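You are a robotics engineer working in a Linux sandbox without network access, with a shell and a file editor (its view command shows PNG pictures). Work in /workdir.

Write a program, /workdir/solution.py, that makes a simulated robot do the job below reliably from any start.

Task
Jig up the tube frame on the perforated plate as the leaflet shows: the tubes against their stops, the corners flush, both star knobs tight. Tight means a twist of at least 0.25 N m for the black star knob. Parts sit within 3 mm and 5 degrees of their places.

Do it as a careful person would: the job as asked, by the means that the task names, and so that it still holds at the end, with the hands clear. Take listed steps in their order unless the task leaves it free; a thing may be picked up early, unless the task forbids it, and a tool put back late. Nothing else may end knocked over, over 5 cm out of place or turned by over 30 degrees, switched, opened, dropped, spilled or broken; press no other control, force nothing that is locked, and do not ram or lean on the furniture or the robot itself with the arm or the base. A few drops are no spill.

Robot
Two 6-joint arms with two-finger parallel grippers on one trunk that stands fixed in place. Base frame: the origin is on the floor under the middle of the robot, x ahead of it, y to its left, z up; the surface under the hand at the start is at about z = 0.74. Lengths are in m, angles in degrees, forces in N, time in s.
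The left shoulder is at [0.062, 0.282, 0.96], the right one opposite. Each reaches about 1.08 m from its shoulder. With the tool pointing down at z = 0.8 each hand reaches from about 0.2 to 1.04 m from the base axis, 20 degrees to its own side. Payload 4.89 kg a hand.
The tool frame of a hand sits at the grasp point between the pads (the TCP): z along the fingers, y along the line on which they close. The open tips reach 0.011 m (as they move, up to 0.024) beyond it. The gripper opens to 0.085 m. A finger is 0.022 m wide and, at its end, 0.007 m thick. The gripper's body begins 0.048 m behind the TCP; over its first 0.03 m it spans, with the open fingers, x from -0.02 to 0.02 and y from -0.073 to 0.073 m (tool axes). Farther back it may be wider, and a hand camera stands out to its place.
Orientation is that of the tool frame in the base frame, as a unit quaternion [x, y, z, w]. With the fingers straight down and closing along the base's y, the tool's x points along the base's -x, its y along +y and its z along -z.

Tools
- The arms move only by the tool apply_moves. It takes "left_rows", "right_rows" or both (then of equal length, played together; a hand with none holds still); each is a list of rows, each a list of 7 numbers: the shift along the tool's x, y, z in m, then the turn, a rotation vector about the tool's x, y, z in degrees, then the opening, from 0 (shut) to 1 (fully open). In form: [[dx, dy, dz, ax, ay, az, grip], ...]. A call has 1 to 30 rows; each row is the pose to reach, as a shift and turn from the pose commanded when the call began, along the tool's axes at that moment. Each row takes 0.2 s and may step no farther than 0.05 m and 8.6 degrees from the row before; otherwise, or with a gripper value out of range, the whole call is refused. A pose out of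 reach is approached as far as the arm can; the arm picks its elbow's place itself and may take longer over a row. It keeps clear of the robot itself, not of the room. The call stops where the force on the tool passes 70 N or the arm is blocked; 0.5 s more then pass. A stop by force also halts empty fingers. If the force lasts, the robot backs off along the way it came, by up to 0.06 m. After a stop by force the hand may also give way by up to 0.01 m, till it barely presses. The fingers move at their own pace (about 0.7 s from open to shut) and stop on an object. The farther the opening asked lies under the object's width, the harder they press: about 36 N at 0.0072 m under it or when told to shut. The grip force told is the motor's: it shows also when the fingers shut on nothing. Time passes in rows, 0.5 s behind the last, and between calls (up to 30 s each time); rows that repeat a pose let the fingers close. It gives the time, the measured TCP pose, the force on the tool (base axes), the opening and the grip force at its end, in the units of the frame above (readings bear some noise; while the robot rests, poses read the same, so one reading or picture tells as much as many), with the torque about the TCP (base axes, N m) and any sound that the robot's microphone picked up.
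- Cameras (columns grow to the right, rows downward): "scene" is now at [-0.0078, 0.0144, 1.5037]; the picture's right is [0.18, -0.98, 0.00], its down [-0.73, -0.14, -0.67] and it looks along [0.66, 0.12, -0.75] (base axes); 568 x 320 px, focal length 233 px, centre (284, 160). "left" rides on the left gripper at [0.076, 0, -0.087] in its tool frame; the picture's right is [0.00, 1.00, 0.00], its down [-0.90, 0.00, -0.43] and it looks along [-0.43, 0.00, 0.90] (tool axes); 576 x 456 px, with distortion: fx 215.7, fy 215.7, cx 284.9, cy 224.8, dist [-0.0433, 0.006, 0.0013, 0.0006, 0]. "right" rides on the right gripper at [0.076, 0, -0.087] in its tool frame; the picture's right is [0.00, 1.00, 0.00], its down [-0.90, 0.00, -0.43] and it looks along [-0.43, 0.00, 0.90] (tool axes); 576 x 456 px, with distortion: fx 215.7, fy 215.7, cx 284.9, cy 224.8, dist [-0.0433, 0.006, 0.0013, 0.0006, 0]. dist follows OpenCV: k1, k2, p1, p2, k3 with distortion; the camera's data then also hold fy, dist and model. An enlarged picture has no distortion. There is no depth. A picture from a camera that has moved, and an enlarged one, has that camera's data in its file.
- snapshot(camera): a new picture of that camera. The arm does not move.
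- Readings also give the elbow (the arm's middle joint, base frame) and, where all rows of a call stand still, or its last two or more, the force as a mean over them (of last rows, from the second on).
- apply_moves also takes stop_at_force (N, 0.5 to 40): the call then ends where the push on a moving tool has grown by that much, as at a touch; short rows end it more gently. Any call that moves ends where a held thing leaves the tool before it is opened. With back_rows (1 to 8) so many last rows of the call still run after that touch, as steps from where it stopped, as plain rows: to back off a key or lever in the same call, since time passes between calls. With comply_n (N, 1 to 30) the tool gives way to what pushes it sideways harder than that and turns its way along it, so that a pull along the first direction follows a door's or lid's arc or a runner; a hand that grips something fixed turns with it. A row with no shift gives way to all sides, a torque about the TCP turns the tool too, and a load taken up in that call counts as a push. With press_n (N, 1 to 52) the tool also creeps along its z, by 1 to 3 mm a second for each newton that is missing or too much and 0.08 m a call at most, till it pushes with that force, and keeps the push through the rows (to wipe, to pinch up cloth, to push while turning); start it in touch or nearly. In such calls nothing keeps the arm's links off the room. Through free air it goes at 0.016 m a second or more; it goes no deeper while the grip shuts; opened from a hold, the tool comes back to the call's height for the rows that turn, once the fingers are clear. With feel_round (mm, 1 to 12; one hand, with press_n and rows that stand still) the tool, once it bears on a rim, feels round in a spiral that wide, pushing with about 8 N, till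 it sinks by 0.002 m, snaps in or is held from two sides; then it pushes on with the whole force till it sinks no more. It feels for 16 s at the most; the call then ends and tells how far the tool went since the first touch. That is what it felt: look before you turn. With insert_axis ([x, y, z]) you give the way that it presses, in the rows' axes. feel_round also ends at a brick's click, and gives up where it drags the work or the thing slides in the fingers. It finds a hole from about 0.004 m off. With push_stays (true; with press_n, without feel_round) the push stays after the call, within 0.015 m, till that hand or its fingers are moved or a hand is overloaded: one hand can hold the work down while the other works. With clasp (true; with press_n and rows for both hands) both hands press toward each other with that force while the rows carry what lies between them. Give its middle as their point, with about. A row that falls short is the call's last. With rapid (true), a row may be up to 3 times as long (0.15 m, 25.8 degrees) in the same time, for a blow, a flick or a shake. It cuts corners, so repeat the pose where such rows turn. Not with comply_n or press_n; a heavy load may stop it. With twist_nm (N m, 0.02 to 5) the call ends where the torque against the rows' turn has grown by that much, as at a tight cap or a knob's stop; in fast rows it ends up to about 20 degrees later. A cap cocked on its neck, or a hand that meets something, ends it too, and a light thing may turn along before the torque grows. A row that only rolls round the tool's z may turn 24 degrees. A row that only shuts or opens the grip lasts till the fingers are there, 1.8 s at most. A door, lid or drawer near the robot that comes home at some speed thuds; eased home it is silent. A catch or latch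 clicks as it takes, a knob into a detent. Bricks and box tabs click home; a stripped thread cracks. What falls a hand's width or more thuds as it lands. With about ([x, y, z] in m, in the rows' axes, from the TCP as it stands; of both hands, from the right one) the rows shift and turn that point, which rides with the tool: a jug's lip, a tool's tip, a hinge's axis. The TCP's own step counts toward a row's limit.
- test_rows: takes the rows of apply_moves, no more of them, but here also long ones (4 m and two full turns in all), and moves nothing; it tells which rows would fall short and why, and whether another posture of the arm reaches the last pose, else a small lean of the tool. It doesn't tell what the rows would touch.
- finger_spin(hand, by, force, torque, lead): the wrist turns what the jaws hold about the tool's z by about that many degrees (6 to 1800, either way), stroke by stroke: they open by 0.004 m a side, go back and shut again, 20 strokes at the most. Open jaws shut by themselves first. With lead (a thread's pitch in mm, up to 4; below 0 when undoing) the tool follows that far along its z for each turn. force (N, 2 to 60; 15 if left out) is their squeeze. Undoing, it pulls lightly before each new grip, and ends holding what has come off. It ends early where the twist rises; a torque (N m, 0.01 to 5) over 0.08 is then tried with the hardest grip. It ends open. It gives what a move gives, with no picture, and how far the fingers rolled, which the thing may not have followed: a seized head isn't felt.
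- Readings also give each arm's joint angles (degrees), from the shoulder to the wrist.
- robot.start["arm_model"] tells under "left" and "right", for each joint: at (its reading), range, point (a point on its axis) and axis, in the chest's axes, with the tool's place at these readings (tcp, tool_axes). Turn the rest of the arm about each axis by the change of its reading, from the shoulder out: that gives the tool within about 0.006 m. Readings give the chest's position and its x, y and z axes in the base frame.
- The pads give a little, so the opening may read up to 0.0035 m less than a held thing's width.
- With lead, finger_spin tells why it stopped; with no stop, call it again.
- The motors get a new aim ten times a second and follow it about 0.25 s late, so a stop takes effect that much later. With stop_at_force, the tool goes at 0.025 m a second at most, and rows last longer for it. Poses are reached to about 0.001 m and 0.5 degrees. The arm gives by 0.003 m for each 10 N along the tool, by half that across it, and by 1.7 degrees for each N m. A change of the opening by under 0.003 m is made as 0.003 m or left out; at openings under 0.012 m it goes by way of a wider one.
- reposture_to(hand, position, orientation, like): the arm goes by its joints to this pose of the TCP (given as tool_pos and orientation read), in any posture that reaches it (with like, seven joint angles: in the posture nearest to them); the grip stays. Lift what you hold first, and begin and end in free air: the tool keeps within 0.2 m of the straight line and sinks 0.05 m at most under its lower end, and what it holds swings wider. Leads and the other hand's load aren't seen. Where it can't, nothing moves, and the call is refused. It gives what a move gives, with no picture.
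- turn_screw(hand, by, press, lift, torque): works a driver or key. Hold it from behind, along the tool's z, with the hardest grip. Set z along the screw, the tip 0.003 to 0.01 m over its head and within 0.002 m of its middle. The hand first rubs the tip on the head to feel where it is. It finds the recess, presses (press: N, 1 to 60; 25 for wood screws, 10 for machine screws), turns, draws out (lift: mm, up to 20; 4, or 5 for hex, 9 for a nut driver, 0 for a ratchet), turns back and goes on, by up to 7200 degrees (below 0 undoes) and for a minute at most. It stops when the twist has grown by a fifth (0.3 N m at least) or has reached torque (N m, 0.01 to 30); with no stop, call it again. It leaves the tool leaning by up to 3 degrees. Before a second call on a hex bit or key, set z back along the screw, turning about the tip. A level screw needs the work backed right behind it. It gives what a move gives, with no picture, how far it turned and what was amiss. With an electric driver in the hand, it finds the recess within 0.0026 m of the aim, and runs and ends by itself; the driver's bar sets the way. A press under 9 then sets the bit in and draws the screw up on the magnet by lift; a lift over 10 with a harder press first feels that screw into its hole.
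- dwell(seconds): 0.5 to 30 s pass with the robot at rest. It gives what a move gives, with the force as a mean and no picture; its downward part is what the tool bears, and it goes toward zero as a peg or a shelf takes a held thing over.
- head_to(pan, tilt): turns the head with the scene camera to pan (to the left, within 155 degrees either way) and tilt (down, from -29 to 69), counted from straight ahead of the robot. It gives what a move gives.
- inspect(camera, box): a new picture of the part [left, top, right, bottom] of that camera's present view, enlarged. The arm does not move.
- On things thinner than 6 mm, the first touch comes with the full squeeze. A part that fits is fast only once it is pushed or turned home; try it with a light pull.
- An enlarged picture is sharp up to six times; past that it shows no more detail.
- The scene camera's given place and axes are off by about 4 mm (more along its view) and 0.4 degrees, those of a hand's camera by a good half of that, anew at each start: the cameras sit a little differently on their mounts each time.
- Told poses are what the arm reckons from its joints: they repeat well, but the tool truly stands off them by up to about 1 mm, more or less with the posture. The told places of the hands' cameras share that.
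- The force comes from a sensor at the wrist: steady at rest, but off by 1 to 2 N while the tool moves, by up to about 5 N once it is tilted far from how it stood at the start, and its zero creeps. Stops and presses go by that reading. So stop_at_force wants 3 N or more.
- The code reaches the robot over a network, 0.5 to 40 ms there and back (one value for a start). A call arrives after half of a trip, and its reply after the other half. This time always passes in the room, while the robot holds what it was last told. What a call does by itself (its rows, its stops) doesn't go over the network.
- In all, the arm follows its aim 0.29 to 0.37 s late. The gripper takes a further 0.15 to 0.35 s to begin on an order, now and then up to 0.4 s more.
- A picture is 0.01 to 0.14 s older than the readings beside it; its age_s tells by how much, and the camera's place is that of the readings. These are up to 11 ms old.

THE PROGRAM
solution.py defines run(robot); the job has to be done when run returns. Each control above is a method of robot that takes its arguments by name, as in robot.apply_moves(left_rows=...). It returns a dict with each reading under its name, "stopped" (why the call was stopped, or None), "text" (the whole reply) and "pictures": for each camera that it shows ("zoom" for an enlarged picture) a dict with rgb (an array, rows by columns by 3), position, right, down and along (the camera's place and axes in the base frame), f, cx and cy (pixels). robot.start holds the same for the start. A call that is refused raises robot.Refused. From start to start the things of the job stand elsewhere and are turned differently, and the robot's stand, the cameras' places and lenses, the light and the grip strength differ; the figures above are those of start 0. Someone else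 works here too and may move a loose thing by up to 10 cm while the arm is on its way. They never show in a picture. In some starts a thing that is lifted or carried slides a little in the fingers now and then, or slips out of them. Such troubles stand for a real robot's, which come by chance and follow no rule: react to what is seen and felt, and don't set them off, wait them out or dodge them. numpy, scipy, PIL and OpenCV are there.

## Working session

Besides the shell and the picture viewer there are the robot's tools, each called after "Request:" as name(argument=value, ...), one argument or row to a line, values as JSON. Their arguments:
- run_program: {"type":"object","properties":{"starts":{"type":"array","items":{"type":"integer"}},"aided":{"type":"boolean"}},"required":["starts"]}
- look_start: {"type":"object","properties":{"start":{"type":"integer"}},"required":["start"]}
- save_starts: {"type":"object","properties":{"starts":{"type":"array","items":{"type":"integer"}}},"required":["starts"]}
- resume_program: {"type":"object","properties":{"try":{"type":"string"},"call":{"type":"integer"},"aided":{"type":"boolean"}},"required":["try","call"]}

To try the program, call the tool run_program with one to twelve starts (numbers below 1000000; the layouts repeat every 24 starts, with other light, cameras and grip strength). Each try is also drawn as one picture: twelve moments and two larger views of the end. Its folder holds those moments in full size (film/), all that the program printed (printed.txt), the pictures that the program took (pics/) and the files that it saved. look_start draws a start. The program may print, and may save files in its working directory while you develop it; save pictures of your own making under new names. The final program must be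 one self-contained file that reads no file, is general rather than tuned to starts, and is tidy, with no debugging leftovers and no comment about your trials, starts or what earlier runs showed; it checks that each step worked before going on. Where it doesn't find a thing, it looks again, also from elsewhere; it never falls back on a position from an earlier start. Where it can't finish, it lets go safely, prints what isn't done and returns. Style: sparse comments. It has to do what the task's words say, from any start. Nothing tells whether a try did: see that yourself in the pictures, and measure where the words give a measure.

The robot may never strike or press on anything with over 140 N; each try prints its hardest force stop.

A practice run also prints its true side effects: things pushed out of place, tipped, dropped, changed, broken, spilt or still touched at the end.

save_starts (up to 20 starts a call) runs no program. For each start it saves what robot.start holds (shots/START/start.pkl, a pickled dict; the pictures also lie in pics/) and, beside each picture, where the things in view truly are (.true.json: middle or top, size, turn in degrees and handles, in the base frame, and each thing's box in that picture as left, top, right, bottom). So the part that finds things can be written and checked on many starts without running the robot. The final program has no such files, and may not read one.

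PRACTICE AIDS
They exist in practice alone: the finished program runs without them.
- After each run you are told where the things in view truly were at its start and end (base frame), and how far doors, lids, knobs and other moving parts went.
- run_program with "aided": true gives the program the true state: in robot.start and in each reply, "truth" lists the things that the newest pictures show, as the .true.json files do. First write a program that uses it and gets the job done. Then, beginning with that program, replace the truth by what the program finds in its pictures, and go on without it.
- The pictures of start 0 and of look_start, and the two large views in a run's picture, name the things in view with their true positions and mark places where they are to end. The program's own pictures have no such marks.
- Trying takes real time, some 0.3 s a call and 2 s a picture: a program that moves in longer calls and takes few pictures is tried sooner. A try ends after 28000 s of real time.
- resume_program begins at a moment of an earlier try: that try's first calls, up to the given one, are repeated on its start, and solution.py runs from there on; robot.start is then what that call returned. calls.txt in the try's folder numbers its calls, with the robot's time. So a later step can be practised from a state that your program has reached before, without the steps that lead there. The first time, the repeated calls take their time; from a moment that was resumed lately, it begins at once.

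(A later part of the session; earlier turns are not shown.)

Request:
run_program(
  starts=[24,25,26,28,29,30,31,34],
  aided=true,
)

```text
start 24: the program ran to its end; ended at 2450 s after 1184 calls; force stops 0; side effects: jig locator on the floor; picture: runs/023_start24/film.png
truly, at the start (base frame, m): silver stop middle [0.57, 0.38, 0.766], turned -90.0 degrees; silver stop middle [0.529, 0.18, 0.76], turned -149.0 degrees; silver stop middle [0.62, 0.38, 0.766], turned -90.0 degrees; silver stop middle [0.62, 0.33, 0.766], turned -90.0 degrees; silver stop middle [0.67, 0.38, 0.766], turned -90.0 degrees; silver stop middle [0.67, 0.33, 0.766], turned -90.0 degrees; brass locating pin middle [0.85, 0.525, 0.764], turned 12.0 degrees; brass locating pin middle [0.514, 0.359, 0.764], turned 111.0 degrees; long square tube middle [0.673, -0.115, 0.752], turned -11.0 degrees; short square tube middle [0.628, -0.279, 0.752], turned -1.0 degrees; orange clamp bar middle [0.592, 0.493, 0.746], turned 140.0 degrees; thrust ring middle [0.534, 0.612, 0.744], turned -15.0 degrees; long square tube middle [0.66, -0.195, 0.752], turned 0.0 degrees; short square tube middle [0.781, -0.283, 0.752], turned 10.0 degrees; orange clamp bar middle [0.719, 0.529, 0.746], turned -8.0 degrees; thrust ring middle [0.779, 0.406, 0.744], turned 159.0 degrees
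truly, at the end (base frame, m): silver stop middle [0.795, 0.2, 0.784], turned -102.0 degrees; silver stop middle [0.595, 0.2, 0.784], turned -158.0 degrees; silver stop middle [0.587, 0.287, 0.752], turned -102.0 degrees; silver stop middle [0.595, 0.0, 0.784], turned -150.0 degrees; silver stop middle [0.695, -0.05, 0.784], turned -154.0 degrees; silver stop middle [0.695, 0.25, 0.784], turned -158.0 degrees; brass locating pin middle [0.645, 0.1, 0.788], turned -33.0 degrees; brass locating pin middle [0.325, 0.432, 0.011], turned -105.0 degrees; long square tube middle [0.771, 0.101, 0.794], turned -90.0 degrees; short square tube middle [0.696, 0.225, 0.794], turned 0.0 degrees; orange clamp bar middle [0.694, 0.2, 0.813], turned 90.0 degrees; thrust ring middle [0.695, 0.0, 0.823], turned 33.0 degrees; long square tube middle [0.62, 0.099, 0.794], turned -90.0 degrees; short square tube middle [0.695, -0.025, 0.794], turned 1.0 degrees; orange clamp bar middle [0.696, 0.0, 0.813], turned -90.0 degrees; thrust ring middle [0.695, 0.2, 0.823], turned 143.0 degrees
DROPPED stop at [-25 280 108]; looking again
STUDY stop g0.70 at [-25 281  26] -> stop t0 m1.16 | true t0 err [1 1 0]
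DROPPED stop at [ -9 213 101]; looking again
STUDY stop g0.58 at [-112  186   12] -> stop t90 m0.96 | true t90 err [ 0  1 -1]
the stop is no longer there; looking again
STUDY stop g0.58 at [-112  188   12] -> stop t90 m0.96 | true t90 err [ 0  0 -1]
the stop was missed; looking again
STUDY stop g0.59 at [-111  188   12] -> stop t90 m0.99 | true t90 err [ 0  0 -1]
the stop is no longer there; looking again
STUDY stop g0.60 at [-113  188   12] -> stop t90 m1.00 | true t90 err [0 1 0]
the stop is no longer there; looking again
STUDY stop g0.58 at [-110  188   12] -> stop t90 m0.95 | true t90 err [1 1 0]
the stop is no longer there; looking again
STUDY stop g0.57 at [-108  187   12] -> stop t90 m1.04 | true t90 err [0 1 0]
the stop is no longer there; looking again
STUDY stop g0.57 at [-107  187   12] -> stop t90 m0.95 | true t90 err [0 1 0]
no stop is within reach; looking again
STUDY stop g0.57 at [-107  187   12] -> stop t90 m0.93 | true t90 err [0 1 0]
SKIP stop
DROPPED pin at [-180  259  129]; looking again
no pin is within reach; looking again
no pin is within reach; looking again
SKIP pin
DROPPED long tube at [ -67 -295   96]; looking again
STUDY long tube g0.82 at [ -34 -295   12] -> long tube t0 m1.50 | true t0 err [1 0 0]
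the hand fell short; looking again
DROPPED short tube at [  54 -388  147]; looking again
STUDY short tube g0.75 at [  83 -383   12] -> short tube t0 m1.63 | true t0 err [0 1 0]
the hand fell short; looking again
DROPPED bar at [ 24 430 149]; looking again
STUDY bar g0.77 at [ 27 431   6] -> bar t0 m1.73 | true t0 err [1 1 0]
DROPPED ring at [-161  513  143]; looking again
STUDY ring g0.79 at [-179  535    4] -> ring t0 m1.18 | true t180 err [1 1 0]
DROPPED knob at [ 21 125 154]; looking again
STUDY knob g0.64 at [ 75 232  22] -> knob t90 m0.64
STUDY knob g0.50 at [454 286  17] -> knob t139 m1.04
the knob is no longer there; looking again
STUDY knob g0.62 at [ 76 232  14] -> knob t29 m1.01
no knob is within reach; looking again
SKIP knob
no knob is within reach; looking again
no knob is within reach; looking again
SKIP knob
The frame is jigged up and both knobs are tight.

start 25: the simulator could not run this start; take another

start 26: the program ran to its end; ended at 2118 s after 986 calls; force stops 0; side effects: none; picture: runs/023_start26/film.png
truly, at the start (base frame, m): silver stop middle [0.57, 0.28, 0.766], turned -90.0 degrees; silver stop middle [0.529, 0.202, 0.76], turned 138.0 degrees; silver stop middle [0.62, 0.28, 0.766], turned -90.0 degrees; silver stop middle [0.62, 0.23, 0.766], turned -90.0 degrees; silver stop middle [0.67, 0.28, 0.766], turned -90.0 degrees; silver stop middle [0.67, 0.23, 0.766], turned -90.0 degrees; brass locating pin middle [0.851, -0.035, 0.764], turned -113.0 degrees; brass locating pin middle [0.754, 0.517, 0.764], turned 73.0 degrees; long square tube middle [0.688, -0.203, 0.752], turned 8.0 degrees; short square tube middle [0.616, -0.36, 0.752], turned -138.0 degrees; orange clamp bar middle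 [0.595, 0.337, 0.746], turned 99.0 degrees; thrust ring middle [0.573, 0.487, 0.744], turned -124.0 degrees; long square tube middle [0.707, -0.277, 0.752], turned 1.0 degrees; short square tube middle [0.896, -0.351, 0.752], turned -26.0 degrees; orange clamp bar middle [0.621, 0.409, 0.746], turned -89.0 degrees; thrust ring middle [0.746, 0.405, 0.744], turned -148.0 degrees
truly, at the end (base frame, m): silver stop middle [0.795, -0.1, 0.784], turned -101.0 degrees; silver stop middle [0.595, 0.1, 0.784], turned 130.0 degrees; silver stop middle [0.795, 0.1, 0.784], turned -87.0 degrees; silver stop middle [0.595, -0.1, 0.784], turned -86.0 degrees; silver stop middle [0.695, -0.15, 0.784], turned -136.0 degrees; silver stop middle [0.695, 0.15, 0.784], turned -104.0 degrees; brass locating pin middle [0.645, 0.0, 0.788], turned -105.0 degrees; brass locating pin middle [0.745, 0.0, 0.788], turned 118.0 degrees; long square tube middle [0.62, 0.0, 0.794], turned 90.0 degrees; short square tube middle [0.696, 0.125, 0.794], turned 179.0 degrees; orange clamp bar middle [0.695, -0.1, 0.813], turned 90.0 degrees; thrust ring middle [0.696, -0.1, 0.823], turned -170.0 degrees; long square tube middle [0.77, 0.001, 0.794], turned 90.0 degrees; short square tube middle [0.695, -0.125, 0.794], turned 0.0 degrees; orange clamp bar middle [0.695, 0.099, 0.813], turned -90.0 degrees; thrust ring middle [0.696, 0.099, 0.823], turned -170.0 degrees
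DROPPED stop at [-75 230 119]; looking again
STUDY stop g0.83 at [-75 231  26] -> stop t0 m1.12 | true t0 err [0 1 0]
STUDY pin g0.77 at [ 10 494  11] -> pin t90 m1.19 | true t90 err [ 0 -1  0]
DROPPED stop at [-75 279  97]; looking again
STUDY stop g0.80 at [-75 280  26] -> stop t0 m1.26 | true t0 err [0 0 0]
STUDY pin g0.77 at [ 10 495  11] -> pin t90 m1.17 | true t90 err [0 0 0]
DROPPED long tube at [ -20 -277  128]; looking again
STUDY long tube g0.81 at [  13 -277   12] -> long tube t0 m1.78 | true t0 err [0 0 0]
DROPPED long tube at [ -49 -200  161]; looking again
STUDY long tube g0.80 at [  -6 -227   12] -> long tube t0 m1.74 | true t0 err [1 0 0]
DROPPED short tube at [-41  57 153]; looking again
STUDY short tube g0.64 at [-4 54 66] -> short tube t11 m1.35 | true t12 err [ 0  0 -1]
DROPPED short tube at [ 172 -338   92]; looking again
STUDY short tube g0.75 at [ 199 -351   12] -> short tube t0 m1.67 | true t0 err [0 0 0]
DROPPED cross plate at [  16 -511  146]; looking again
STUDY cross plate g0.79 at [  17 -512    5] -> cross plate t0 m1.85
DROPPED bar at [-53 345 149]; looking again
STUDY bar g0.73 at [-96 339   6] -> bar t0 m1.79 | true t0 err [0 0 0]
DROPPED knob at [  9 -69 153]; looking again
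STUDY knob g0.53 at [-46 -52  79] -> None
STUDY knob g0.42 at [-52  34  66] -> None
STUDY knob g0.39 at [ 50 -64  66] -> None
STUDY knob g0.33 at [34 56 79] -> None
STUDY knob g0.32 at [ 13 -37  64] -> knob t90 m0.27
the knob is no longer there; looking again
STUDY knob g0.73 at [  14 -340   22] -> knob t90 m0.70
the knob is no longer there; looking again
STUDY knob g0.74 at [  14 -340   22] -> knob t90 m0.70
the knob is no longer there; looking again
STUDY knob g0.73 at [  14 -341   22] -> knob t90 m0.64
Stopped: a knob could not be put in place
Not done: knob at F3

start 28: the program ran to its end; ended at 1753 s after 866 calls; force stops 0; side effects: none; picture: runs/023_start28/film.png
truly, at the start (base frame, m): silver stop middle [0.417, 0.303, 0.76], turned 64.0 degrees; silver stop middle [0.397, 0.211, 0.752], turned 92.0 degrees; silver stop middle [0.52, 0.28, 0.766], turned -90.0 degrees; silver stop middle [0.52, 0.23, 0.766], turned -90.0 degrees; silver stop middle [0.57, 0.28, 0.766], turned -90.0 degrees; silver stop middle [0.57, 0.23, 0.766], turned -90.0 degrees; brass locating pin middle [0.521, 0.51, 0.764], turned 19.0 degrees; brass locating pin middle [0.788, 0.27, 0.764], turned -163.0 degrees; long square tube middle [0.554, -0.203, 0.752], turned -11.0 degrees; short square tube middle [0.481, -0.369, 0.752], turned 134.0 degrees; orange clamp bar middle [0.531, 0.359, 0.746], turned -90.0 degrees; thrust ring middle [0.589, 0.527, 0.744], turned 41.0 degrees; long square tube middle [0.576, -0.279, 0.752], turned 2.0 degrees; short square tube middle [0.849, -0.351, 0.752], turned 141.0 degrees; orange clamp bar middle [0.494, 0.421, 0.746], turned -92.0 degrees; thrust ring middle [0.776, 0.378, 0.744], turned 162.0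 degrees
truly, at the end (base frame, m): silver stop middle [0.695, 0.1, 0.784], turned 158.0 degrees; silver stop middle [0.607, 0.083, 0.794], turned -86.0 degrees; silver stop middle [0.595, -0.15, 0.784], turned -127.0 degrees; silver stop middle [0.495, 0.1, 0.784], turned -98.0 degrees; silver stop middle [0.595, 0.15, 0.784], turned -127.0 degrees; silver stop middle [0.495, -0.1, 0.784], turned -101.0 degrees; brass locating pin middle [0.645, 0.0, 0.788], turned -26.0 degrees; brass locating pin middle [0.545, 0.0, 0.788], turned 166.0 degrees; long square tube middle [0.52, 0.001, 0.794], turned -90.0 degrees; short square tube middle [0.595, 0.125, 0.794], turned 179.0 degrees; orange clamp bar middle [0.596, -0.1, 0.813], turned -90.0 degrees; thrust ring middle [0.596, 0.1, 0.823], turned -3.0 degrees; long square tube middle [0.672, 0.001, 0.794], turned 91.0 degrees; short square tube middle [0.594, -0.125, 0.794], turned 180.0 degrees; orange clamp bar middle [0.595, 0.1, 0.813], turned -90.0 degrees; thrust ring middle [0.663, 0.168, 0.744], turned -125.0 degrees
DROPPED stop at [-25 230 102]; looking again
STUDY stop g0.79 at [-24 230  26] -> stop t0 m1.37 | true t0 err [0 0 0]
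DROPPED stop at [-25 281  96]; looking again
STUDY stop g0.76 at [-24 281  26] -> stop t0 m1.31 | true t0 err [0 1 0]
DROPPED stop at [-10 182 124]; looking again
STUDY stop g0.72 at [ -5 218  36] -> stop t90 m1.25 | true t90 err [ 0  1 -1]
DROPPED stop at [ 96 130 124]; looking again
STUDY stop g0.62 at [ 95 145  62] -> stop t0 m1.04 | true t0 err [1 1 0]
the stop was missed; looking again
STUDY stop g0.59 at [12 82 56] -> None | true t90 err [0 0 1]
STUDY stop g0.46 at [ 420 -622   20] -> None
STUDY stop g0.39 at [428 618  20] -> None
STUDY stop g0.38 at [ 380 -616   20] -> None
STUDY stop g0.33 at [-110 -114   86] -> None
STUDY stop g0.29 at [90 86 64] -> None | true t0 err [-10 -14  20]
SKIP stop
DROPPED long tube at [ -52 -280  153]; looking again
STUDY long tube g0.79 at [ -19 -278   12] -> long tube t0 m1.35 | true t0 err [-1  1  0]
DROPPED ring at [ 73 212 142]; looking again
STUDY ring g0.29 at [ -78 -136   93] -> None
STUDY ring g0.27 at [ -24 -150   70] -> None
STUDY ring g0.22 at [  24 -148   70] -> None
no ring is within reach; looking again
STUDY ring g0.30 at [ -78 -136   93] -> None
STUDY ring g0.27 at [ -24 -150   70] -> None
STUDY ring g0.23 at [  70 -150   70] -> None
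STUDY ring g0.23 at [  24 -148   70] -> None
no ring is within reach; looking again
STUDY ring g0.30 at [ -78 -136   93] -> None
STUDY ring g0.27 at [ -24 -150   70] -> None
STUDY ring g0.23 at [  24 -148   70] -> None
no ring is within reach; looking again
STUDY ring g0.29 at [ -78 -136   93] -> None
STUDY ring g0.26 at [ -24 -150   70] -> None
STUDY ring g0.22 at [  70 -150   70] -> None
no ring is within reach; looking again
STUDY ring g0.29 at [ -78 -136   93] -> None
STUDY ring g0.26 at [ -24 -150   70] -> None
STUDY ring g0.23 at [  24 -148   70] -> None
Stopped: a ring could not be put in place
Not done: ring at F3, knob at B3, knob at F3

start 29: the program ran to its end; ended at 1374 s after 635 calls; force stops 0; side effects: none; picture: runs/023_start29/film.png
truly, at the start (base frame, m): silver stop middle [0.623, 0.468, 0.76], turned -70.0 degrees; silver stop middle [0.67, 0.33, 0.766], turned -90.0 degrees; silver stop middle [0.72, 0.38, 0.766], turned -90.0 degrees; silver stop middle [0.72, 0.33, 0.766], turned -90.0 degrees; silver stop middle [0.893, 0.392, 0.76], turned 4.0 degrees; silver stop middle [0.77, 0.33, 0.766], turned -90.0 degrees; brass locating pin middle [0.653, 0.597, 0.764], turned -133.0 degrees; brass locating pin middle [1.02, 0.389, 0.764], turned 163.0 degrees; long square tube middle [0.752, -0.102, 0.752], turned -1.0 degrees; short square tube middle [0.688, -0.284, 0.752], turned 135.0 degrees; orange clamp bar middle [0.924, 0.576, 0.746], turned -14.0 degrees; thrust ring middle [0.835, 0.587, 0.744], turned 107.0 degrees; long square tube middle [0.881, -0.162, 0.752], turned 0.0 degrees; short square tube middle [0.883, -0.244, 0.752], turned -34.0 degrees; orange clamp bar middle [0.736, 0.51, 0.746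], turned -87.0 degrees; thrust ring middle [0.735, 0.603, 0.744], turned -46.0 degrees
truly, at the end (base frame, m): silver stop middle [0.895, 0.2, 0.784], turned -41.0 degrees; silver stop middle [0.695, 0.2, 0.784], turned -101.0 degrees; silver stop middle [0.895, 0.0, 0.784], turned 159.0 degrees; silver stop middle [0.695, 0.0, 0.784], turned -144.0 degrees; silver stop middle [0.795, -0.05, 0.784], turned -57.0 degrees; silver stop middle [0.795, 0.25, 0.784], turned -128.0 degrees; brass locating pin middle [0.745, 0.1, 0.788], turned -164.0 degrees; brass locating pin middle [0.845, 0.1, 0.788], turned 156.0 degrees; long square tube middle [0.72, 0.099, 0.794], turned -90.0 degrees; short square tube middle [0.646, -0.275, 0.756], turned 126.0 degrees; orange clamp bar middle [0.924, 0.576, 0.746], turned -14.0 degrees; thrust ring middle [0.835, 0.587, 0.744], turned 107.0 degrees; long square tube middle [0.87, 0.098, 0.794], turned -90.0 degrees; short square tube middle [0.883, -0.244, 0.752], turned -34.0 degrees; orange clamp bar middle [0.736, 0.51, 0.746], turned -87.0 degrees; thrust ring middle [0.735, 0.603, 0.744], turned -46.0 degrees
DROPPED stop at [-125  229   97]; looking again
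STUDY stop g0.78 at [-125  230   26] -> stop t0 m1.34 | true t0 err [0 1 0]
DROPPED stop at [-25 228 101]; looking again
STUDY stop g0.77 at [-25 230  26] -> stop t0 m1.37 | true t0 err [0 0 0]
DROPPED stop at [-75 279 164]; looking again
STUDY stop g0.74 at [-75 280  26] -> stop t0 m1.35 | true t0 err [0 1 0]
stopped in row 5 (left hand): the held thing left the tool; the commanded pose is now the measured one; looking again
STUDY stop g0.68 at [-138  364   12] -> stop t90 m1.13 | true t90 err [-1  0 -1]
stopped in row 5 (left hand): the held thing left the tool; the commanded pose is now the measured one; looking again
STUDY stop g0.78 at [ 97 292  20] -> stop t0 m1.41 | true t0 err [-1  1  0]
stopped in row 7 (left hand): the held thing left the tool; the commanded pose is now the measured one; looking again
STUDY stop g0.66 at [-41 240  36] -> stop t90 m1.27 | true t91 err [ 0  1 -1]
DROPPED stop at [-14 518 108]; looking again
STUDY stop g0.68 at [-36 544  12] -> stop t90 m1.10 | true t90 err [ 0  1 -1]
stopped in row 5 (left hand): the held thing left the tool; the commanded pose is now the measured one; looking again
STUDY short tube g0.48 at [376 270 101] -> None
STUDY short tube g0.42 at [-149 -374   17] -> short tube t47 m1.43 | true t135 err [-1  1  1]
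the hand fell short; looking again
the hand fell short; looking again
the hand fell short; looking again
the hand fell short; looking again
Stopped: a short tube could not be put in place
Not done: short tube at A3, short tube at G3, cross plate at D3, bar at B3, bar at F3, ring at B3, ring at F3, knob at B3, knob at F3

start 30: the simulator could not run this start; take another

start 31: the simulator could not run this start; take another

start 34: the simulator could not run this start; take another
```

```bash
cd /workdir && ls && wc -l src/*.py && cat build.sh inj.sh
```

```text
build.sh
dd.py
dev.py
ds.py
ed.py
inj.sh
kn.py
lg.py
lib.py
lib0.py
mont.py
pics
runs
rv.py
shots
slips.py
solution.py
src
src_021
start0
t1.py
t2.py
t3.py
t4.py
t5.py
t6.py
t7.py
t8.py
t_find.py
t_plan.py
t_sus.py
v
x_debug.py
x_drop.py
x_inject.py
x_probe.py
x_survey.py
x_t.py
  356 src/p1_geometry.py
  251 src/p2_camera.py
  281 src/p3_finding.py
  153 src/p4_arm.py
  235 src/p5_planner.py
  477 src/p6_job.py
 1753 total
#!/bin/sh
cd /workdir; cat src/p[0-9]_*.py > lib.py; cat lib.py $1 > solution.py
#!/bin/sh
# inj.sh "SEED=0;MOST=9;LATE=.3;UNTIL=99;CHANCE={}"
cd /workdir; cat src/p[0-9]_*.py > lib.py; (cat lib.py x_debug.py x_inject.py; echo "$1") > solution.py
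```

```bash
cd /workdir && cat src/p1_geometry.py src/p2_camera.py
```

```text
"""Jig up the tube frame on the perforated plate, in the leaflet's order.

Stops go in B1 F1 A3 G3 B5 F5 and pins in D2 D4; then come the long tubes, short tubes,
cross plate, clamp bars, thrust rings and star knobs. Lengths are in m, angles in degrees.
"""
import copy
from collections import Counter, namedtuple
from dataclasses import dataclass, replace
from functools import cache
from itertools import product, zip_longest

import cv2
import numpy as np
from scipy.optimize import least_squares
from scipy.spatial.transform import Rotation

MM = 0.001
TABLE = 0.740
PLATE_TOP = TABLE + 42 * MM
PLATE_UNDERSIDE = TABLE + 28 * MM
RACK_TOP = TABLE + 24 * MM
STUD_TOP = PLATE_TOP + 62 * MM
SHANK = 18 * MM
HOLE_PITCH = 50 * MM
THREAD_PITCH = 1.5 * MM
STUDS = ("B3", "F3")
HOLES = [c + r for c in "ABCDEFG" for r in "12345" if c + r not in STUDS]
UP = np.array([0.0, 0.0, 1.0])
DOWN = np.diag([-1.0, 1.0, -1.0])


# ---------------------------------------------------------------- geometry

def turn(vector):
    return Rotation.from_rotvec(np.asarray(vector, float), degrees=True).as_matrix()


def turn_of(matrix):
    return Rotation.from_matrix(matrix).as_rotvec(degrees=True)


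def rot_y(angle):
    c, s = np.cos(np.radians(angle)), np.sin(np.radians(angle))
    return np.array([[c, 0, s], [0, 1, 0], [-s, 0, c]])


def rot_z(angle):
    c, s = np.cos(np.radians(angle)), np.sin(np.radians(angle))
    return np.array([[c, -s, 0], [s, c, 0], [0, 0, 1]])


def unit(v):
    return v / (np.linalg.norm(v, axis=-1, keepdims=True) + 1e-12)


def wrap(angle, period=360):
    return (angle + period / 2) % period - period / 2


def heading(v):
    return float(np.degrees(np.arctan2(v[1], v[0])))


def apart(a, b):
    return float(np.hypot(a[0] - b[0], a[1] - b[1]))


class Pose:
    def __init__(self, p, R=None):
        self.p = np.array(p, float)
        self.R = np.eye(3) if R is None else R

    def __matmul__(self, other):
        return Pose(self.p + self.R @ other.p, self.R @ other.R)

    def inverse(self):
        return Pose(-self.R.T @ self.p, self.R.T)

    def to_world(self, points):
        return np.asarray(points) @ self.R.T + self.p

    def to_local(self, points):
        return (np.asarray(points) - self.p) @ self.R

    def shifted(self, shift):
        return Pose(self.p + shift, self.R)

    @property
    def yaw(self):
        return heading(self.R[:, 0])


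def hole(name):
    """A hole's place in the plate's frame, whose origin is the middle of its top."""
    return np.array([int(name[1]) - 3, 3 - "ABCDEFG".index(name[0]), 0]) * HOLE_PITCH


# ---------------------------------------------------------------- shapes

def circle(radius, z, centre=(0, 0), lobes=0.0, count=None):
    """Points of a level circle (or six-lobed star) and their tangents."""
    count = count or int(np.clip(radius * 4000, 16, 72))
    a = np.linspace(0, 2 * np.pi, count, endpoint=False)[:, None] + [0, 1e-3]
    r = radius * (1 + lobes * np.cos(6 * a))
    points = np.stack([centre[0] + r * np.cos(a), centre[1] + r * np.sin(a), z + 0 * a], -1)
    return points[:, 0], unit(points[:, 1] - points[:, 0])


def segment(a, b, count):
    a, b = np.array(a, float), np.array(b, float)
    share = (np.arange(count)[:, None] + 0.5) / count
    return a + share * (b - a), np.tile(unit(b - a), (count, 1))


def joined(curves):
    return tuple(np.concatenate(c) for c in zip(*curves))


class Turned:
    """A part turned about its z axis; the profile holds (radius, z, lobes) in mm, from the foot up."""

    def __init__(self, profile, solids, bore=()):
        self.profile = np.array([(r * MM, z * MM, lobes) for r, z, lobes in profile])
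        self.bore = [(r * MM, z * MM) for r, z in bore]
        self.solids = [(r * MM, None, z0 * MM, z1 * MM) for r, z0, z1 in solids]
        self.height = self.profile[-1, 1]
        self.radius = max(s[0] for s in self.solids)

    def contains(self, points):
        r, z, lobes = self.profile.T
        z = z + np.arange(len(z)) * 1e-9
        outer = np.interp(points[..., 2], z, r, left=0, right=0)
        angle = np.arctan2(points[..., 1], points[..., 0])
        outer = outer * (1 + np.interp(points[..., 2], z, lobes) * np.cos(6 * angle))
        radial = np.hypot(points[..., 0], points[..., 1])
        inner = np.interp(points[..., 2], *np.array(self.bore).T[::-1]) + 0.05 * MM if self.bore else -1
        return (radial < outer - 0.05 * MM) & (radial > inner)

    def edges(self, eye):
        """The rims and outline that can be seen from the eye."""
        curves = [circle(r, z, lobes=lobes) for r, z, lobes in self.profile]
        curves += [circle(r, z) for r, z in self.bore]
        toward, distance = np.arctan2(eye[1], eye[0]), np.hypot(eye[0], eye[1])
        for (r0, z0, lobes), (r1, z1, _) in zip(self.profile, self.profile[1:]):
            if r0 == r1 and not lobes and distance > 2 * r0:
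                for a in toward + np.arccos(r0 / distance) * np.array([-1, 1]):
                    x, y = r0 * np.cos(a), r0 * np.sin(a)
                    curves.append(segment((x, y, z0), (x, y, z1), int((z1 - z0) / (1.5 * MM))))
        points, tangents = joined(curves)
        steps = np.geomspace(0.3 * MM, 60 * MM, 40)[:, None]
        seen = ~self.contains(points[:, None] + unit(eye - points)[:, None] * steps).any(1)
        return points[seen], tangents[seen]


class Block:
    """A bar or tube along its x axis, with holes through its top; sizes in mm."""

    def __init__(self, length, width, height, holes=(), rounding=0.0):
        self.length, self.width, self.height = length * MM, width * MM, height * MM
        self.holes = [(x * MM, r * MM) for x, r in holes]
        self.rounding = rounding * MM
        self.solids = [(self.length / 2, self.width / 2, 0, self.height)]
        self.radius = np.hypot(self.length, self.width) / 2

    def contains(self, points):
        x, y, z = np.moveaxis(points, -1, 0)
        inside = (abs(x) < self.length / 2) & (abs(y) < self.width / 2) & (z >= 0) & (z <= self.height)
        for at, radius in self.holes:
            inside &= np.hypot(x - at, y) > radius
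        return inside

    def edges(self, eye):
        a, b, h, r = self.length / 2, self.width / 2 - self.rounding, self.height, self.rounding
        curves = [segment((s * a, -b, h), (s * a, b, h), 20) for s in (-1, 1)]
        for s in (-1, 1):
            ray = unit(np.array([b - s * eye[1], eye[2] - h + r]))
            y, z = r * (ray[::-1] if ray[0] > -0.1 else np.full(2, 0.7))
            curves.append(segment((-a, s * (b + y), h - r + z), (a, s * (b + y), h - r + z), 40))
        return joined(curves + [circle(radius, h, (x, 0), count=32) for x, radius in self.holes])


class Plate:
    rims = joined([circle(8 * MM, 0, hole(name), count=20) for name in HOLES])

    def edges(self, eye):
        return self.rims


SHAPES = {
    "stop": Turned([(6.9, 0, 0), (7.7, 0.8, 0), (7.7, 18, 0), (12.5, 18, 0), (12.5, 39, 0), (11.5, 40, 0)],
                   [(7.7, 0, 18), (12.5, 18, 40)]),
    "pin": Turned([(6.9, 0, 0), (7.7, 0.8, 0), (7.7, 18, 0), (11, 18, 0), (11, 25.3, 0), (10.3, 26, 0),
                   (6, 26, 0), (6, 41, 0), (3.5, 48, 0)], [(7.7, 0, 18), (11, 18, 26), (6, 26, 48)]),
    "ring": Turned([(13, 0, 0), (13.8, 0.8, 0), (13.8, 8.2, 0), (13, 9, 0)], [(13.8, 0, 9)],
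                   bore=[(6.3, 0), (5.3, 1), (5.3, 8), (6.3, 9)]),
    "knob": Turned([(10, 0, 0), (10, 12, 0), (20.7, 12, 0.06), (20.7, 23, 0.06), (18.3, 26, 0.06)],
                   [(10, 0, 12), (22, 12, 26)]),
    "long tube": Block(274, 25, 25, rounding=2),
    "short tube": Block(123, 25, 25, rounding=2),
    "cross plate": Block(123, 40, 10, holes=[(-50, 6.4), (50, 6.4)]),
    "bar": Block(160, 40, 12, holes=[(0, 5.5)]),
    "plate": Plate(),
    "rack": Block(195, 95, 24),
    "leaflet": Block(24, 420, 1),
}
COUNTS = {"stop": 6, "pin": 2, "long tube": 2, "short tube": 2, "cross plate": 1, "bar": 2, "ring": 2, "knob": 2}
COLOURS = {"pin": "brass", "knob": "black", "bar": "orange", "rack": "blue"}
TILTS = {"stop": (0, 90, 180), "pin": (0, 90), "knob": (0, 90, 180)}


@dataclass(eq=False)
class Part:
    kind: str
    pose: Pose
    merit: float = 0.0

    @classmethod
    def resting(cls, kind, place, floor, yaw=0.0, tilt=0):
        shape, R = SHAPES[kind], rot_z(yaw) @ rot_y(tilt)
        middle = np.array([place[0], place[1], floor + (shape.radius if tilt == 90 else shape.height / 2)])
        return cls(kind, Pose(middle - R[:, 2] * shape.height / 2, R))

    @property
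    def shape(self):
        return SHAPES[self.kind]

    @property
    def colour(self):
        return COLOURS.get(self.kind, "metal")

    @property
    def middle(self):
        return self.pose.to_world(UP * self.shape.height / 2)

    @property
    def tilt(self):
        return 90 * round(np.degrees(np.arccos(np.clip(self.pose.R[2, 2], -1, 1))) / 90)

    @property
    def round(self):
        """Whether it looks the same from all sides."""
        return isinstance(self.shape, Turned) and abs(self.pose.R[2, 2]) > 0.995

    @property
    def axis(self):
        return self.pose.R[:, 0 if isinstance(self.shape, Block) else 2]

    @property
    def bearing(self):
        return heading(self.axis)

    @property
    def level(self):
        """The pose rolled about the part's axis till its y axis is level."""
        pitch = np.degrees(np.arccos(np.clip(self.axis[2], -1, 1))) - 90 * isinstance(self.shape, Block)
        return self.turned(rot_z(self.bearing) @ rot_y(pitch)).pose

    def turned(self, R):
        return replace(self, pose=Pose(self.middle - R[:, 2] * self.shape.height / 2, R))

    def shifted(self, shift):
        return replace(self, pose=self.pose.shifted(shift))

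    def surfaces(self, spacing):
        return [self.pose.to_world(surface(*solid, spacing)) for solid in self.shape.solids]

    def skin(self, spacing=4 * MM):
        return np.concatenate(self.surfaces(spacing))

    def heights(self):
        z = self.skin(1)[:, 2]
        return z.min(), z.max()

    def solids(self):
        solids = []
        for points in self.surfaces(1):
            foot = Pose([*points.mean(0)[:2], points[:, 2].min()], rot_z(self.bearing))
            a, b, _ = abs(foot.to_local(points)).max(0)
            solids.append(Solid(foot, a, None if self.round else b, points[:, 2].max()))
        return solids


# An upright box with half sizes a and b, or a cylinder of radius a, from its foot to its top.
Solid = namedtuple("Solid", "foot a b top")


def box_grid(low, high, spacing):
    """Points on the surface of a box."""
    counts = [int(np.ceil(abs(b - a) / spacing)) + 1 for a, b in zip(low, high)]
    index = np.indices(counts).reshape(3, -1).T
    last = np.maximum(np.array(counts) - 1, 1)
    return low + (high - low) * (index / last)[((index == 0) | (index == last)).any(1)]


def surface(a, b, z0, z1, spacing):
    if b is None:
        return np.concatenate([circle(a, z, count=24)[0] for z in np.linspace(z0, z1, 4)])
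    return box_grid(np.array([-a, -b, z0]), np.array([a, b, z1]), spacing)


def outside(solid, points):
    """Level distance of the points from a solid's footprint, negative within it."""
    place, a, b, _ = solid
    x, y, _ = np.moveaxis(place.to_local(points), -1, 0)
    if b is None:
        return np.hypot(x, y) - a
    x, y = abs(x) - a, abs(y) - b
    return np.hypot(np.maximum(x, 0), np.maximum(y, 0)) + np.minimum(np.maximum(x, y), 0)


def clearance(points, solids):
    """The least gap between the points and the solids; a gap above a solid counts fourfold."""
    least = 0.05
    low, high = points.min(0), points.max(0)
    for solid in solids:
        place, a, b, top = solid
        reach = a + (b or 0) + max(least, 0)
        if (place.p[:2] > low[:2] - reach).all() and (place.p[:2] < high[:2] + reach).all():
            near = points[points[:, 2] < top + max(least, 0) / 4]
            if len(near):
                least = min(least, float(np.maximum(outside(solid, near), 4 * (near[:, 2] - top)).min()))
    return least


# ---------------------------------------------------------------- the hand's outline

FULL_OPENING = 0.085


def tip_reach(opening):
    """How far the finger tips stand beyond the TCP."""
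    link = 57.5 * MM
    return 24 * MM - link + np.sqrt(link ** 2 - (opening / 2 - 5.7 * MM) ** 2)


def hand_boxes(opening):
    """Fingers, links and palm as (low corner, high corner) in the tool frame."""
    tip, pad = tip_reach(opening), opening / 2
    boxes = []
    for half_x, inner, outer, start, end in ((11, 0, 7.5, 0, 38), (8, 7, 14, 6, 40), (14, 0, 22, 39, 48),
                                             (19, 0, 32, 45, 60), (20, -4, 42, 60, 80)):
        low = np.array([-half_x * MM, pad + inner * MM, tip - end * MM])
        high = np.array([half_x * MM, min(pad + outer * MM, 0.076), tip - start * MM])
        boxes += [(low, high), (low * [1, -1, 1], high * [1, -1, 1])]
    boxes.append((np.array([-0.021, -0.074, -0.085]), np.array([0.021, 0.074, -0.047])))
    return boxes


@cache
def hand_points(opening):
    """Points on the hand, its camera and the wrist, in the tool frame."""
    boxes = hand_boxes(opening)
    points = [box_grid(*box, (3.8 if k < 4 else 7) * MM) for k, box in enumerate(boxes)]
    points.append(box_grid(np.array([0.02, -0.024, -0.125]), np.array([0.108, 0.024, -0.076]), 9 * MM))
    points += [circle(0.04 if z > -0.17 else 0.065, z, count=24)[0] for z in np.arange(-0.085, -0.3, -0.02)]
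    return np.concatenate(points)


# ---------------------------------------------------------------- pictures

def sample(image, uv):
    flat = (uv.reshape(-1, 2) - 0.5).astype(np.float32)
    count = len(flat)
    flat = np.pad(flat, ((0, -count % 512), (0, 0))).reshape(-1, 512, 2)
    values = cv2.remap(image, flat, None, cv2.INTER_LINEAR)
    return values.reshape(-1, *image.shape[2:])[:count].reshape(*uv.shape[:-1], *image.shape[2:])


def ramp(x, start, end):
    return np.clip((x - start) / (end - start), 0, 1)


class View:
    """A picture and its camera; the mount corrects the camera's told place."""

    def __init__(self, picture, mount=None, tool=None, opening=None):
        self.rgb = np.asarray(picture["rgb"], np.float32)
        u, _, v = np.linalg.svd(np.array([picture[k] for k in ("right", "down", "along")], float).T)
        self.told = Pose(picture["position"], u @ v)
        self.camera = self.told @ mount if mount else self.told
        self.f, self.centre = picture["f"], np.array([picture["cx"], picture["cy"]])
        self.distortion = picture.get("dist")
        self.tool, self.opening = tool, opening
        self.tensors, self.colours = {}, {}
        self.free = np.zeros(self.rgb.shape[:2], np.float32)
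        self.free[2:-2, 2:-2] = 1
        self.frame = self.free.copy()
        if tool:
            self.free = self.without([tool.to_world(box_grid(*box, 0.02)) for box in hand_boxes(opening)]).free

    def without(self, bodies):
        """The same view with the outlines of these convex bodies (sets of points) left out."""
        view = copy.copy(self)
        view.free = self.free.copy()
        for points in bodies:
            points = points[self.camera.to_local(points)[:, 2] > 0.01]
            if len(points):
                pixels = np.clip(self.project(points), -2e4, 2e4).astype(np.int32)
                cv2.fillConvexPoly(view.free, cv2.convexHull(pixels), 0)
        return view

    def colour(self, name):
        """How well each pixel fits a material, judged against the table's wood."""
        if not self.colours:
            red, green, blue = np.moveaxis(np.log(cv2.GaussianBlur(self.rgb, (0, 0), 1) + 6), -1, 0)
            tones = np.dstack([blue - green, green - red, (red + green + blue) / 3])
            wooden = (abs(tones[..., 0] + 0.28) < 0.17) & (abs(tones[..., 1] + 0.11) < 0.13)
            wood = np.median(tones[wooden], 0) if wooden.mean() > 0.04 else np.float32([-0.25, -0.11, 4.9])
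            a, b, light = np.moveaxis(tones - wood, -1, 0)
            cool = 2 * a + 1.4 * b
            grey = ramp(cool, 0.2, 0.55) * ramp(cool, 1.9, 1.5) * ramp(b - 0.73 * a, 0.14, 0.08)
            self.colours |= {
                "metal": grey * ramp(light, -1, 0.1),
                "black": ramp(light, -0.4, -0.7) * ramp(cool, 0.1, 0.4) * ramp(cool, 1.7, 1.3),
                "orange": ramp(b, -0.22, -0.35),
                "brass": ramp(a, -0.15, -0.4) * ramp(b, -0.35, -0.22),
                "blue": ramp(cool, 1.4, 1.8),
                "wood": ramp(abs(cool), 0.45, 0.3),
            }
        return self.colours[name]

    def project(self, points, camera=None):
        q = (camera or self.camera).to_local(points)
        xy = q[..., :2] / np.maximum(q[..., 2:], 1e-3)
        if self.distortion is not None:
            k1, k2, p1, p2 = self.distortion[:4]
            x, y = xy[..., 0], xy[..., 1]
            r = np.minimum(x * x + y * y, 4)
            gain = 1 + k1 * r + k2 * r * r
            xy = np.stack([x * gain + 2 * p1 * x * y + p2 * (r + 2 * x * x),
                           y * gain + 2 * p2 * x * y + p1 * (r + 2 * y * y)], -1)
        return xy * self.f + self.centre

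    def pixel_size(self, point):
        return float(np.linalg.norm(point - self.camera.p)) / self.f

    def shows(self, points):
        return sample(self.free, self.project(points)) > 0.99

    def gradients(self, blur):
        """Colour structure tensor, in units of the picture's noise."""
        if blur not in self.tensors:
            rgb = cv2.GaussianBlur(self.rgb, (0, 0), blur)
            hues = np.diff(np.log(rgb + 25), axis=2)
            image = np.dstack([np.sqrt(rgb.mean(2) + 6), 3 * hues])
            gx, gy = cv2.Sobel(image, -1, 1, 0) * blur / 8, cv2.Sobel(image, -1, 0, 1) * blur / 8
            tensor = np.dstack([(gx * gx).sum(2), (gx * gy).sum(2), (gy * gy).sum(2)])
            noise = np.percentile((tensor[..., 0] + tensor[..., 2])[::3, ::3], 35)
            self.tensors[blur] = tensor / np.float32(6 * noise + 0.002)
        return self.tensors[blur]

    def edge_strength(self, uv, normals, blur):
        """Squared colour gradient across a curve, less what runs along it."""
        xx, xy, yy = np.moveaxis(sample(self.gradients(blur), uv), -1, 0)
        nx, ny = normals[..., 0], normals[..., 1]
        across = xx * nx * nx + 2 * xy * nx * ny + yy * ny * ny
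        return np.maximum(across - 4 * (xx + yy - across), 0)

    def outline(self, shape, pose, held=False):
        """The shape's edge points in view (in its own frame), their pixels, normals and tangents."""
        points, tangents = shape.edges(pose.to_local(self.camera.p))
        world = pose.to_world(points)
        uv = self.project(world)
        along = unit(self.project(pose.to_world(points + tangents * 1e-4)) - uv)
        seen = sample(self.free, uv) > 0.99
        if held:
            between = abs(self.tool.to_local(world)[:, 1]) < self.opening / 2 + 1.5 * MM
            seen |= between & (sample(self.frame, uv) > 0.99) & (self.tool.to_local(world)[:, 0] > -0.1)
        return points[seen], uv[seen], (along[:, ::-1] * [1, -1])[seen], tangents[seen]

    def edge_offsets(self, uv, normals, reach, blur):
        """The offset in pixels from each point to the edge near it, and whether there is one."""
        steps = np.arange(-reach - 1, reach + 1.01, 0.5)
        g = np.sqrt(self.edge_strength(uv[:, None] + normals[:, None] * steps[:, None], normals[:, None], blur))
        peaks = (g[:, 1:-1] >= g[:, :-2]) & (g[:, 1:-1] > g[:, 2:])
        merit = peaks * np.sqrt(g[:, 1:-1]) * np.exp(-0.7 * (steps[1:-1] / reach) ** 2)
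        k = merit.argmax(1) + 1
        a, b, c = (g[np.arange(len(g)), np.clip(k + j, 0, len(steps) - 1)] for j in (-2, 0, 2))
        offset = steps[k] + np.clip(0.5 * (a - c) / np.minimum(a - 2 * b + c, -1e-6), -0.5, 0.5)
        return offset, (merit.max(1) > 0) & (b > 1)


def moved(pose, motions, amounts, pivot):
    """The pose after a sum of motions, each a shift and a turn about the pivot."""
    motion = np.asarray(amounts) @ motions
    R = turn(motion[3:])
    return Pose(pivot + R @ (pose.p - pivot) + motion[:3], R @ pose.R)


def shift_along(axis):
    return np.r_[np.asarray(axis) * MM, 0, 0, 0]


def turn_about(axis):
    return np.r_[0, 0, 0, axis]


SLIDE = np.array([shift_along([1, 0, 0]), shift_along([0, 1, 0])])
SLIDE_AND_TURN = np.vstack([SLIDE, turn_about(UP)])
FREE = np.array([motion(axis) for motion in (shift_along, turn_about) for axis in np.eye(3)])


def search(views, shape, poses, axes, spans, held=False, steps=16):
    """The poses, each shifted along the axes to where its edges match best; the best match first."""
    size = np.mean([view.pixel_size(poses[0].p) for view in views])
    blur = min((1, 2, 3, 5, 8), key=lambda b: abs(b - spans[-1] / size / steps))
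    grids = [np.linspace(-s, s, 2 * int(np.ceil(s / size / blur)) + 1) for s in spans]
    shifts = np.stack(np.meshgrid(*grids), -1).reshape(-1, len(spans))
    matches = []
    for pose in poses:
        scores = np.zeros(len(shifts))
        for view in views:
            points, uv, normals, _ = view.outline(shape, pose, held)
            if len(points) >= 20:
                thin = slice(None, None, len(points) * len(views) // 160 + 1)
                world, uv, normals = pose.to_world(points[thin]), uv[thin], normals[thin]
                rates = np.array([(view.project(world + axis * MM) - uv) / MM for axis in axes])
                g = np.sqrt(view.edge_strength(uv + np.tensordot(shifts, rates, 1), normals, blur))
                scores += (g / (g + 2)).mean(1)
        matches.append((scores.max(), pose.shifted(shifts[scores.argmax()] @ np.array(axes)) if scores.any() else pose))
    return [pose for _, pose in sorted(matches, key=lambda match: -match[0])]


def edge_misfit(view, shape, pose, nudged, reach, held):
    """For each edge point: offset, whether found, whether lengthwise, tolerance, and rates for the nudged poses."""
    points, uv, normals, tangents = view.outline(shape, pose, held)
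    if len(points) < 20:
        return np.zeros((0, 4 + len(nudged)))
    offset, found = view.edge_offsets(uv, normals, reach, 1)
    tolerance = np.full(len(uv), np.clip(0.6 * MM / view.pixel_size(pose.p), 1.2, 2))
    rates = [((view.project(other.to_world(points)) - uv) * normals).sum(1) for other in nudged]
    return np.column_stack([offset, found, abs(tangents[:, 0]) > 0.7, tolerance, *rates])


def refine(views, shape, pose, motions, doubt=None, pivot=None, held=False, reaches=(4, 2.5, 1.5)):
    """Fit the shape's edges to the pictures. Gives the pose and the share of edge points that agree."""
    pivot = pose.p if pivot is None else pivot
    weights = 1 / np.array(doubt if doubt is not None else [5.0] * len(motions))
    x, agree = np.zeros(len(motions)), 0.0
    for reach in reaches:
        now, *nudged = (moved(pose, motions, x + 0.1 * e, pivot) for e in np.eye(len(x) + 1)[:, 1:])
        table = np.concatenate([edge_misfit(view, shape, now, nudged, reach, held) for view in views])
        (offset, found, lengthwise, tolerance), rates = table[:, :4].T, table[:, 4:] / 0.1
        if found.sum() < 12:
            return pose, 0.0
        step = np.zeros(len(x))
        for _ in range(6):
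            w = found / (1 + ((offset - rates @ step) / (0.2 + 0.25 * reach)) ** 2) ** 2
            step = np.linalg.solve((rates.T * w) @ rates + np.diag(weights ** 2),
                                   (rates.T * w) @ offset - weights ** 2 * x)
        x += step
        good = found * (abs(offset - rates @ step) < tolerance)
        agree = min(float(good[side].mean()) for side in (lengthwise == 1, lengthwise == 0) if side.sum() >= 10)
    return moved(pose, motions, x, pivot), agree


def level_grid(low, high, z, size):
    """Points of a level plane; rows run along x and columns along y."""
    x, y = np.meshgrid(np.arange(low[0], high[0], size), np.arange(low[1], high[1], size), indexing="ij")
    return np.dstack([x, y, np.full_like(x, z)])


def find_plate(views):
    """Rough pose of the plate, from its grid of dark holes."""
    size, spots = 2.5 * MM, 0
    grid = level_grid((0.2, -0.7), (1.3, 0.7), PLATE_TOP, size)
    for view in views:
        blue, seen = sample(np.log(view.rgb[..., 2] + 10), view.project(grid)), view.shows(grid)
        closed = cv2.morphologyEx(blue, cv2.MORPH_CLOSE, np.ones((11, 11)))
        dark = np.minimum(closed - blue, 0.5) * seen
        spots = spots + cv2.GaussianBlur(dark, (0, 0), 1.5) - cv2.GaussianBlur(dark, (0, 0), 5)
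    best = (0.0, None)
    for yaw in np.arange(-40, 40.1, 1.0):
        kernel = np.zeros((161, 161), np.float32)
        for name in HOLES:
            kernel[tuple(np.round(80 + (rot_z(yaw) @ hole(name))[:2] / size).astype(int))] = 1 / len(HOLES)
        score = cv2.filter2D(spots, -1, kernel, borderType=cv2.BORDER_CONSTANT)
        if score.max() > best[0]:
            best = (float(score.max()), Pose(grid.reshape(-1, 3)[score.argmax()], rot_z(yaw)))
    return best[1] if best[0] > 0.06 else None


def calibrate(views, plate):
    """The camera's mount error and the plate's pose, from views of the plate with the wrist turned."""
    shape = SHAPES["plate"]
    found = []
    for view in views:
        poses = [plate @ Pose([0, 0, 0], rot_z(a)) for a in (-1, 0, 1)]
        pose = search([view], shape, poses, np.eye(3)[:2], (12 * MM, 12 * MM))[0]
        pose, agree = refine([view], shape, pose, FREE, reaches=(5, 4, 2.5, 1.5))
        points, uv, normals, _ = view.outline(shape, pose)
        offset, good = view.edge_offsets(uv, normals, 1.5, 1)
        if agree > 0.4:
            found.append((view, points[good], (uv + normals * offset[:, None])[good], normals[good]))
    if len(found) < 3:
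        return None

    def unpack(x):
        return Pose(x[3:6] * MM, turn(x[6:])), moved(plate, SLIDE_AND_TURN, x[:3], plate.p)

    def misfit(x):
        mount, pose = unpack(x)
        parts = [((v.project(pose.to_world(p), v.told @ mount) - uv) * n).sum(1) for v, p, uv, n in found]
        return np.concatenate(parts + [x[3:6] / 3, x[6:] / 0.4])

    fit = least_squares(misfit, np.zeros(9), loss="soft_l1", f_scale=0.5)
    return unpack(fit.x) if np.median(abs(fit.fun)) < 0.8 else None
```

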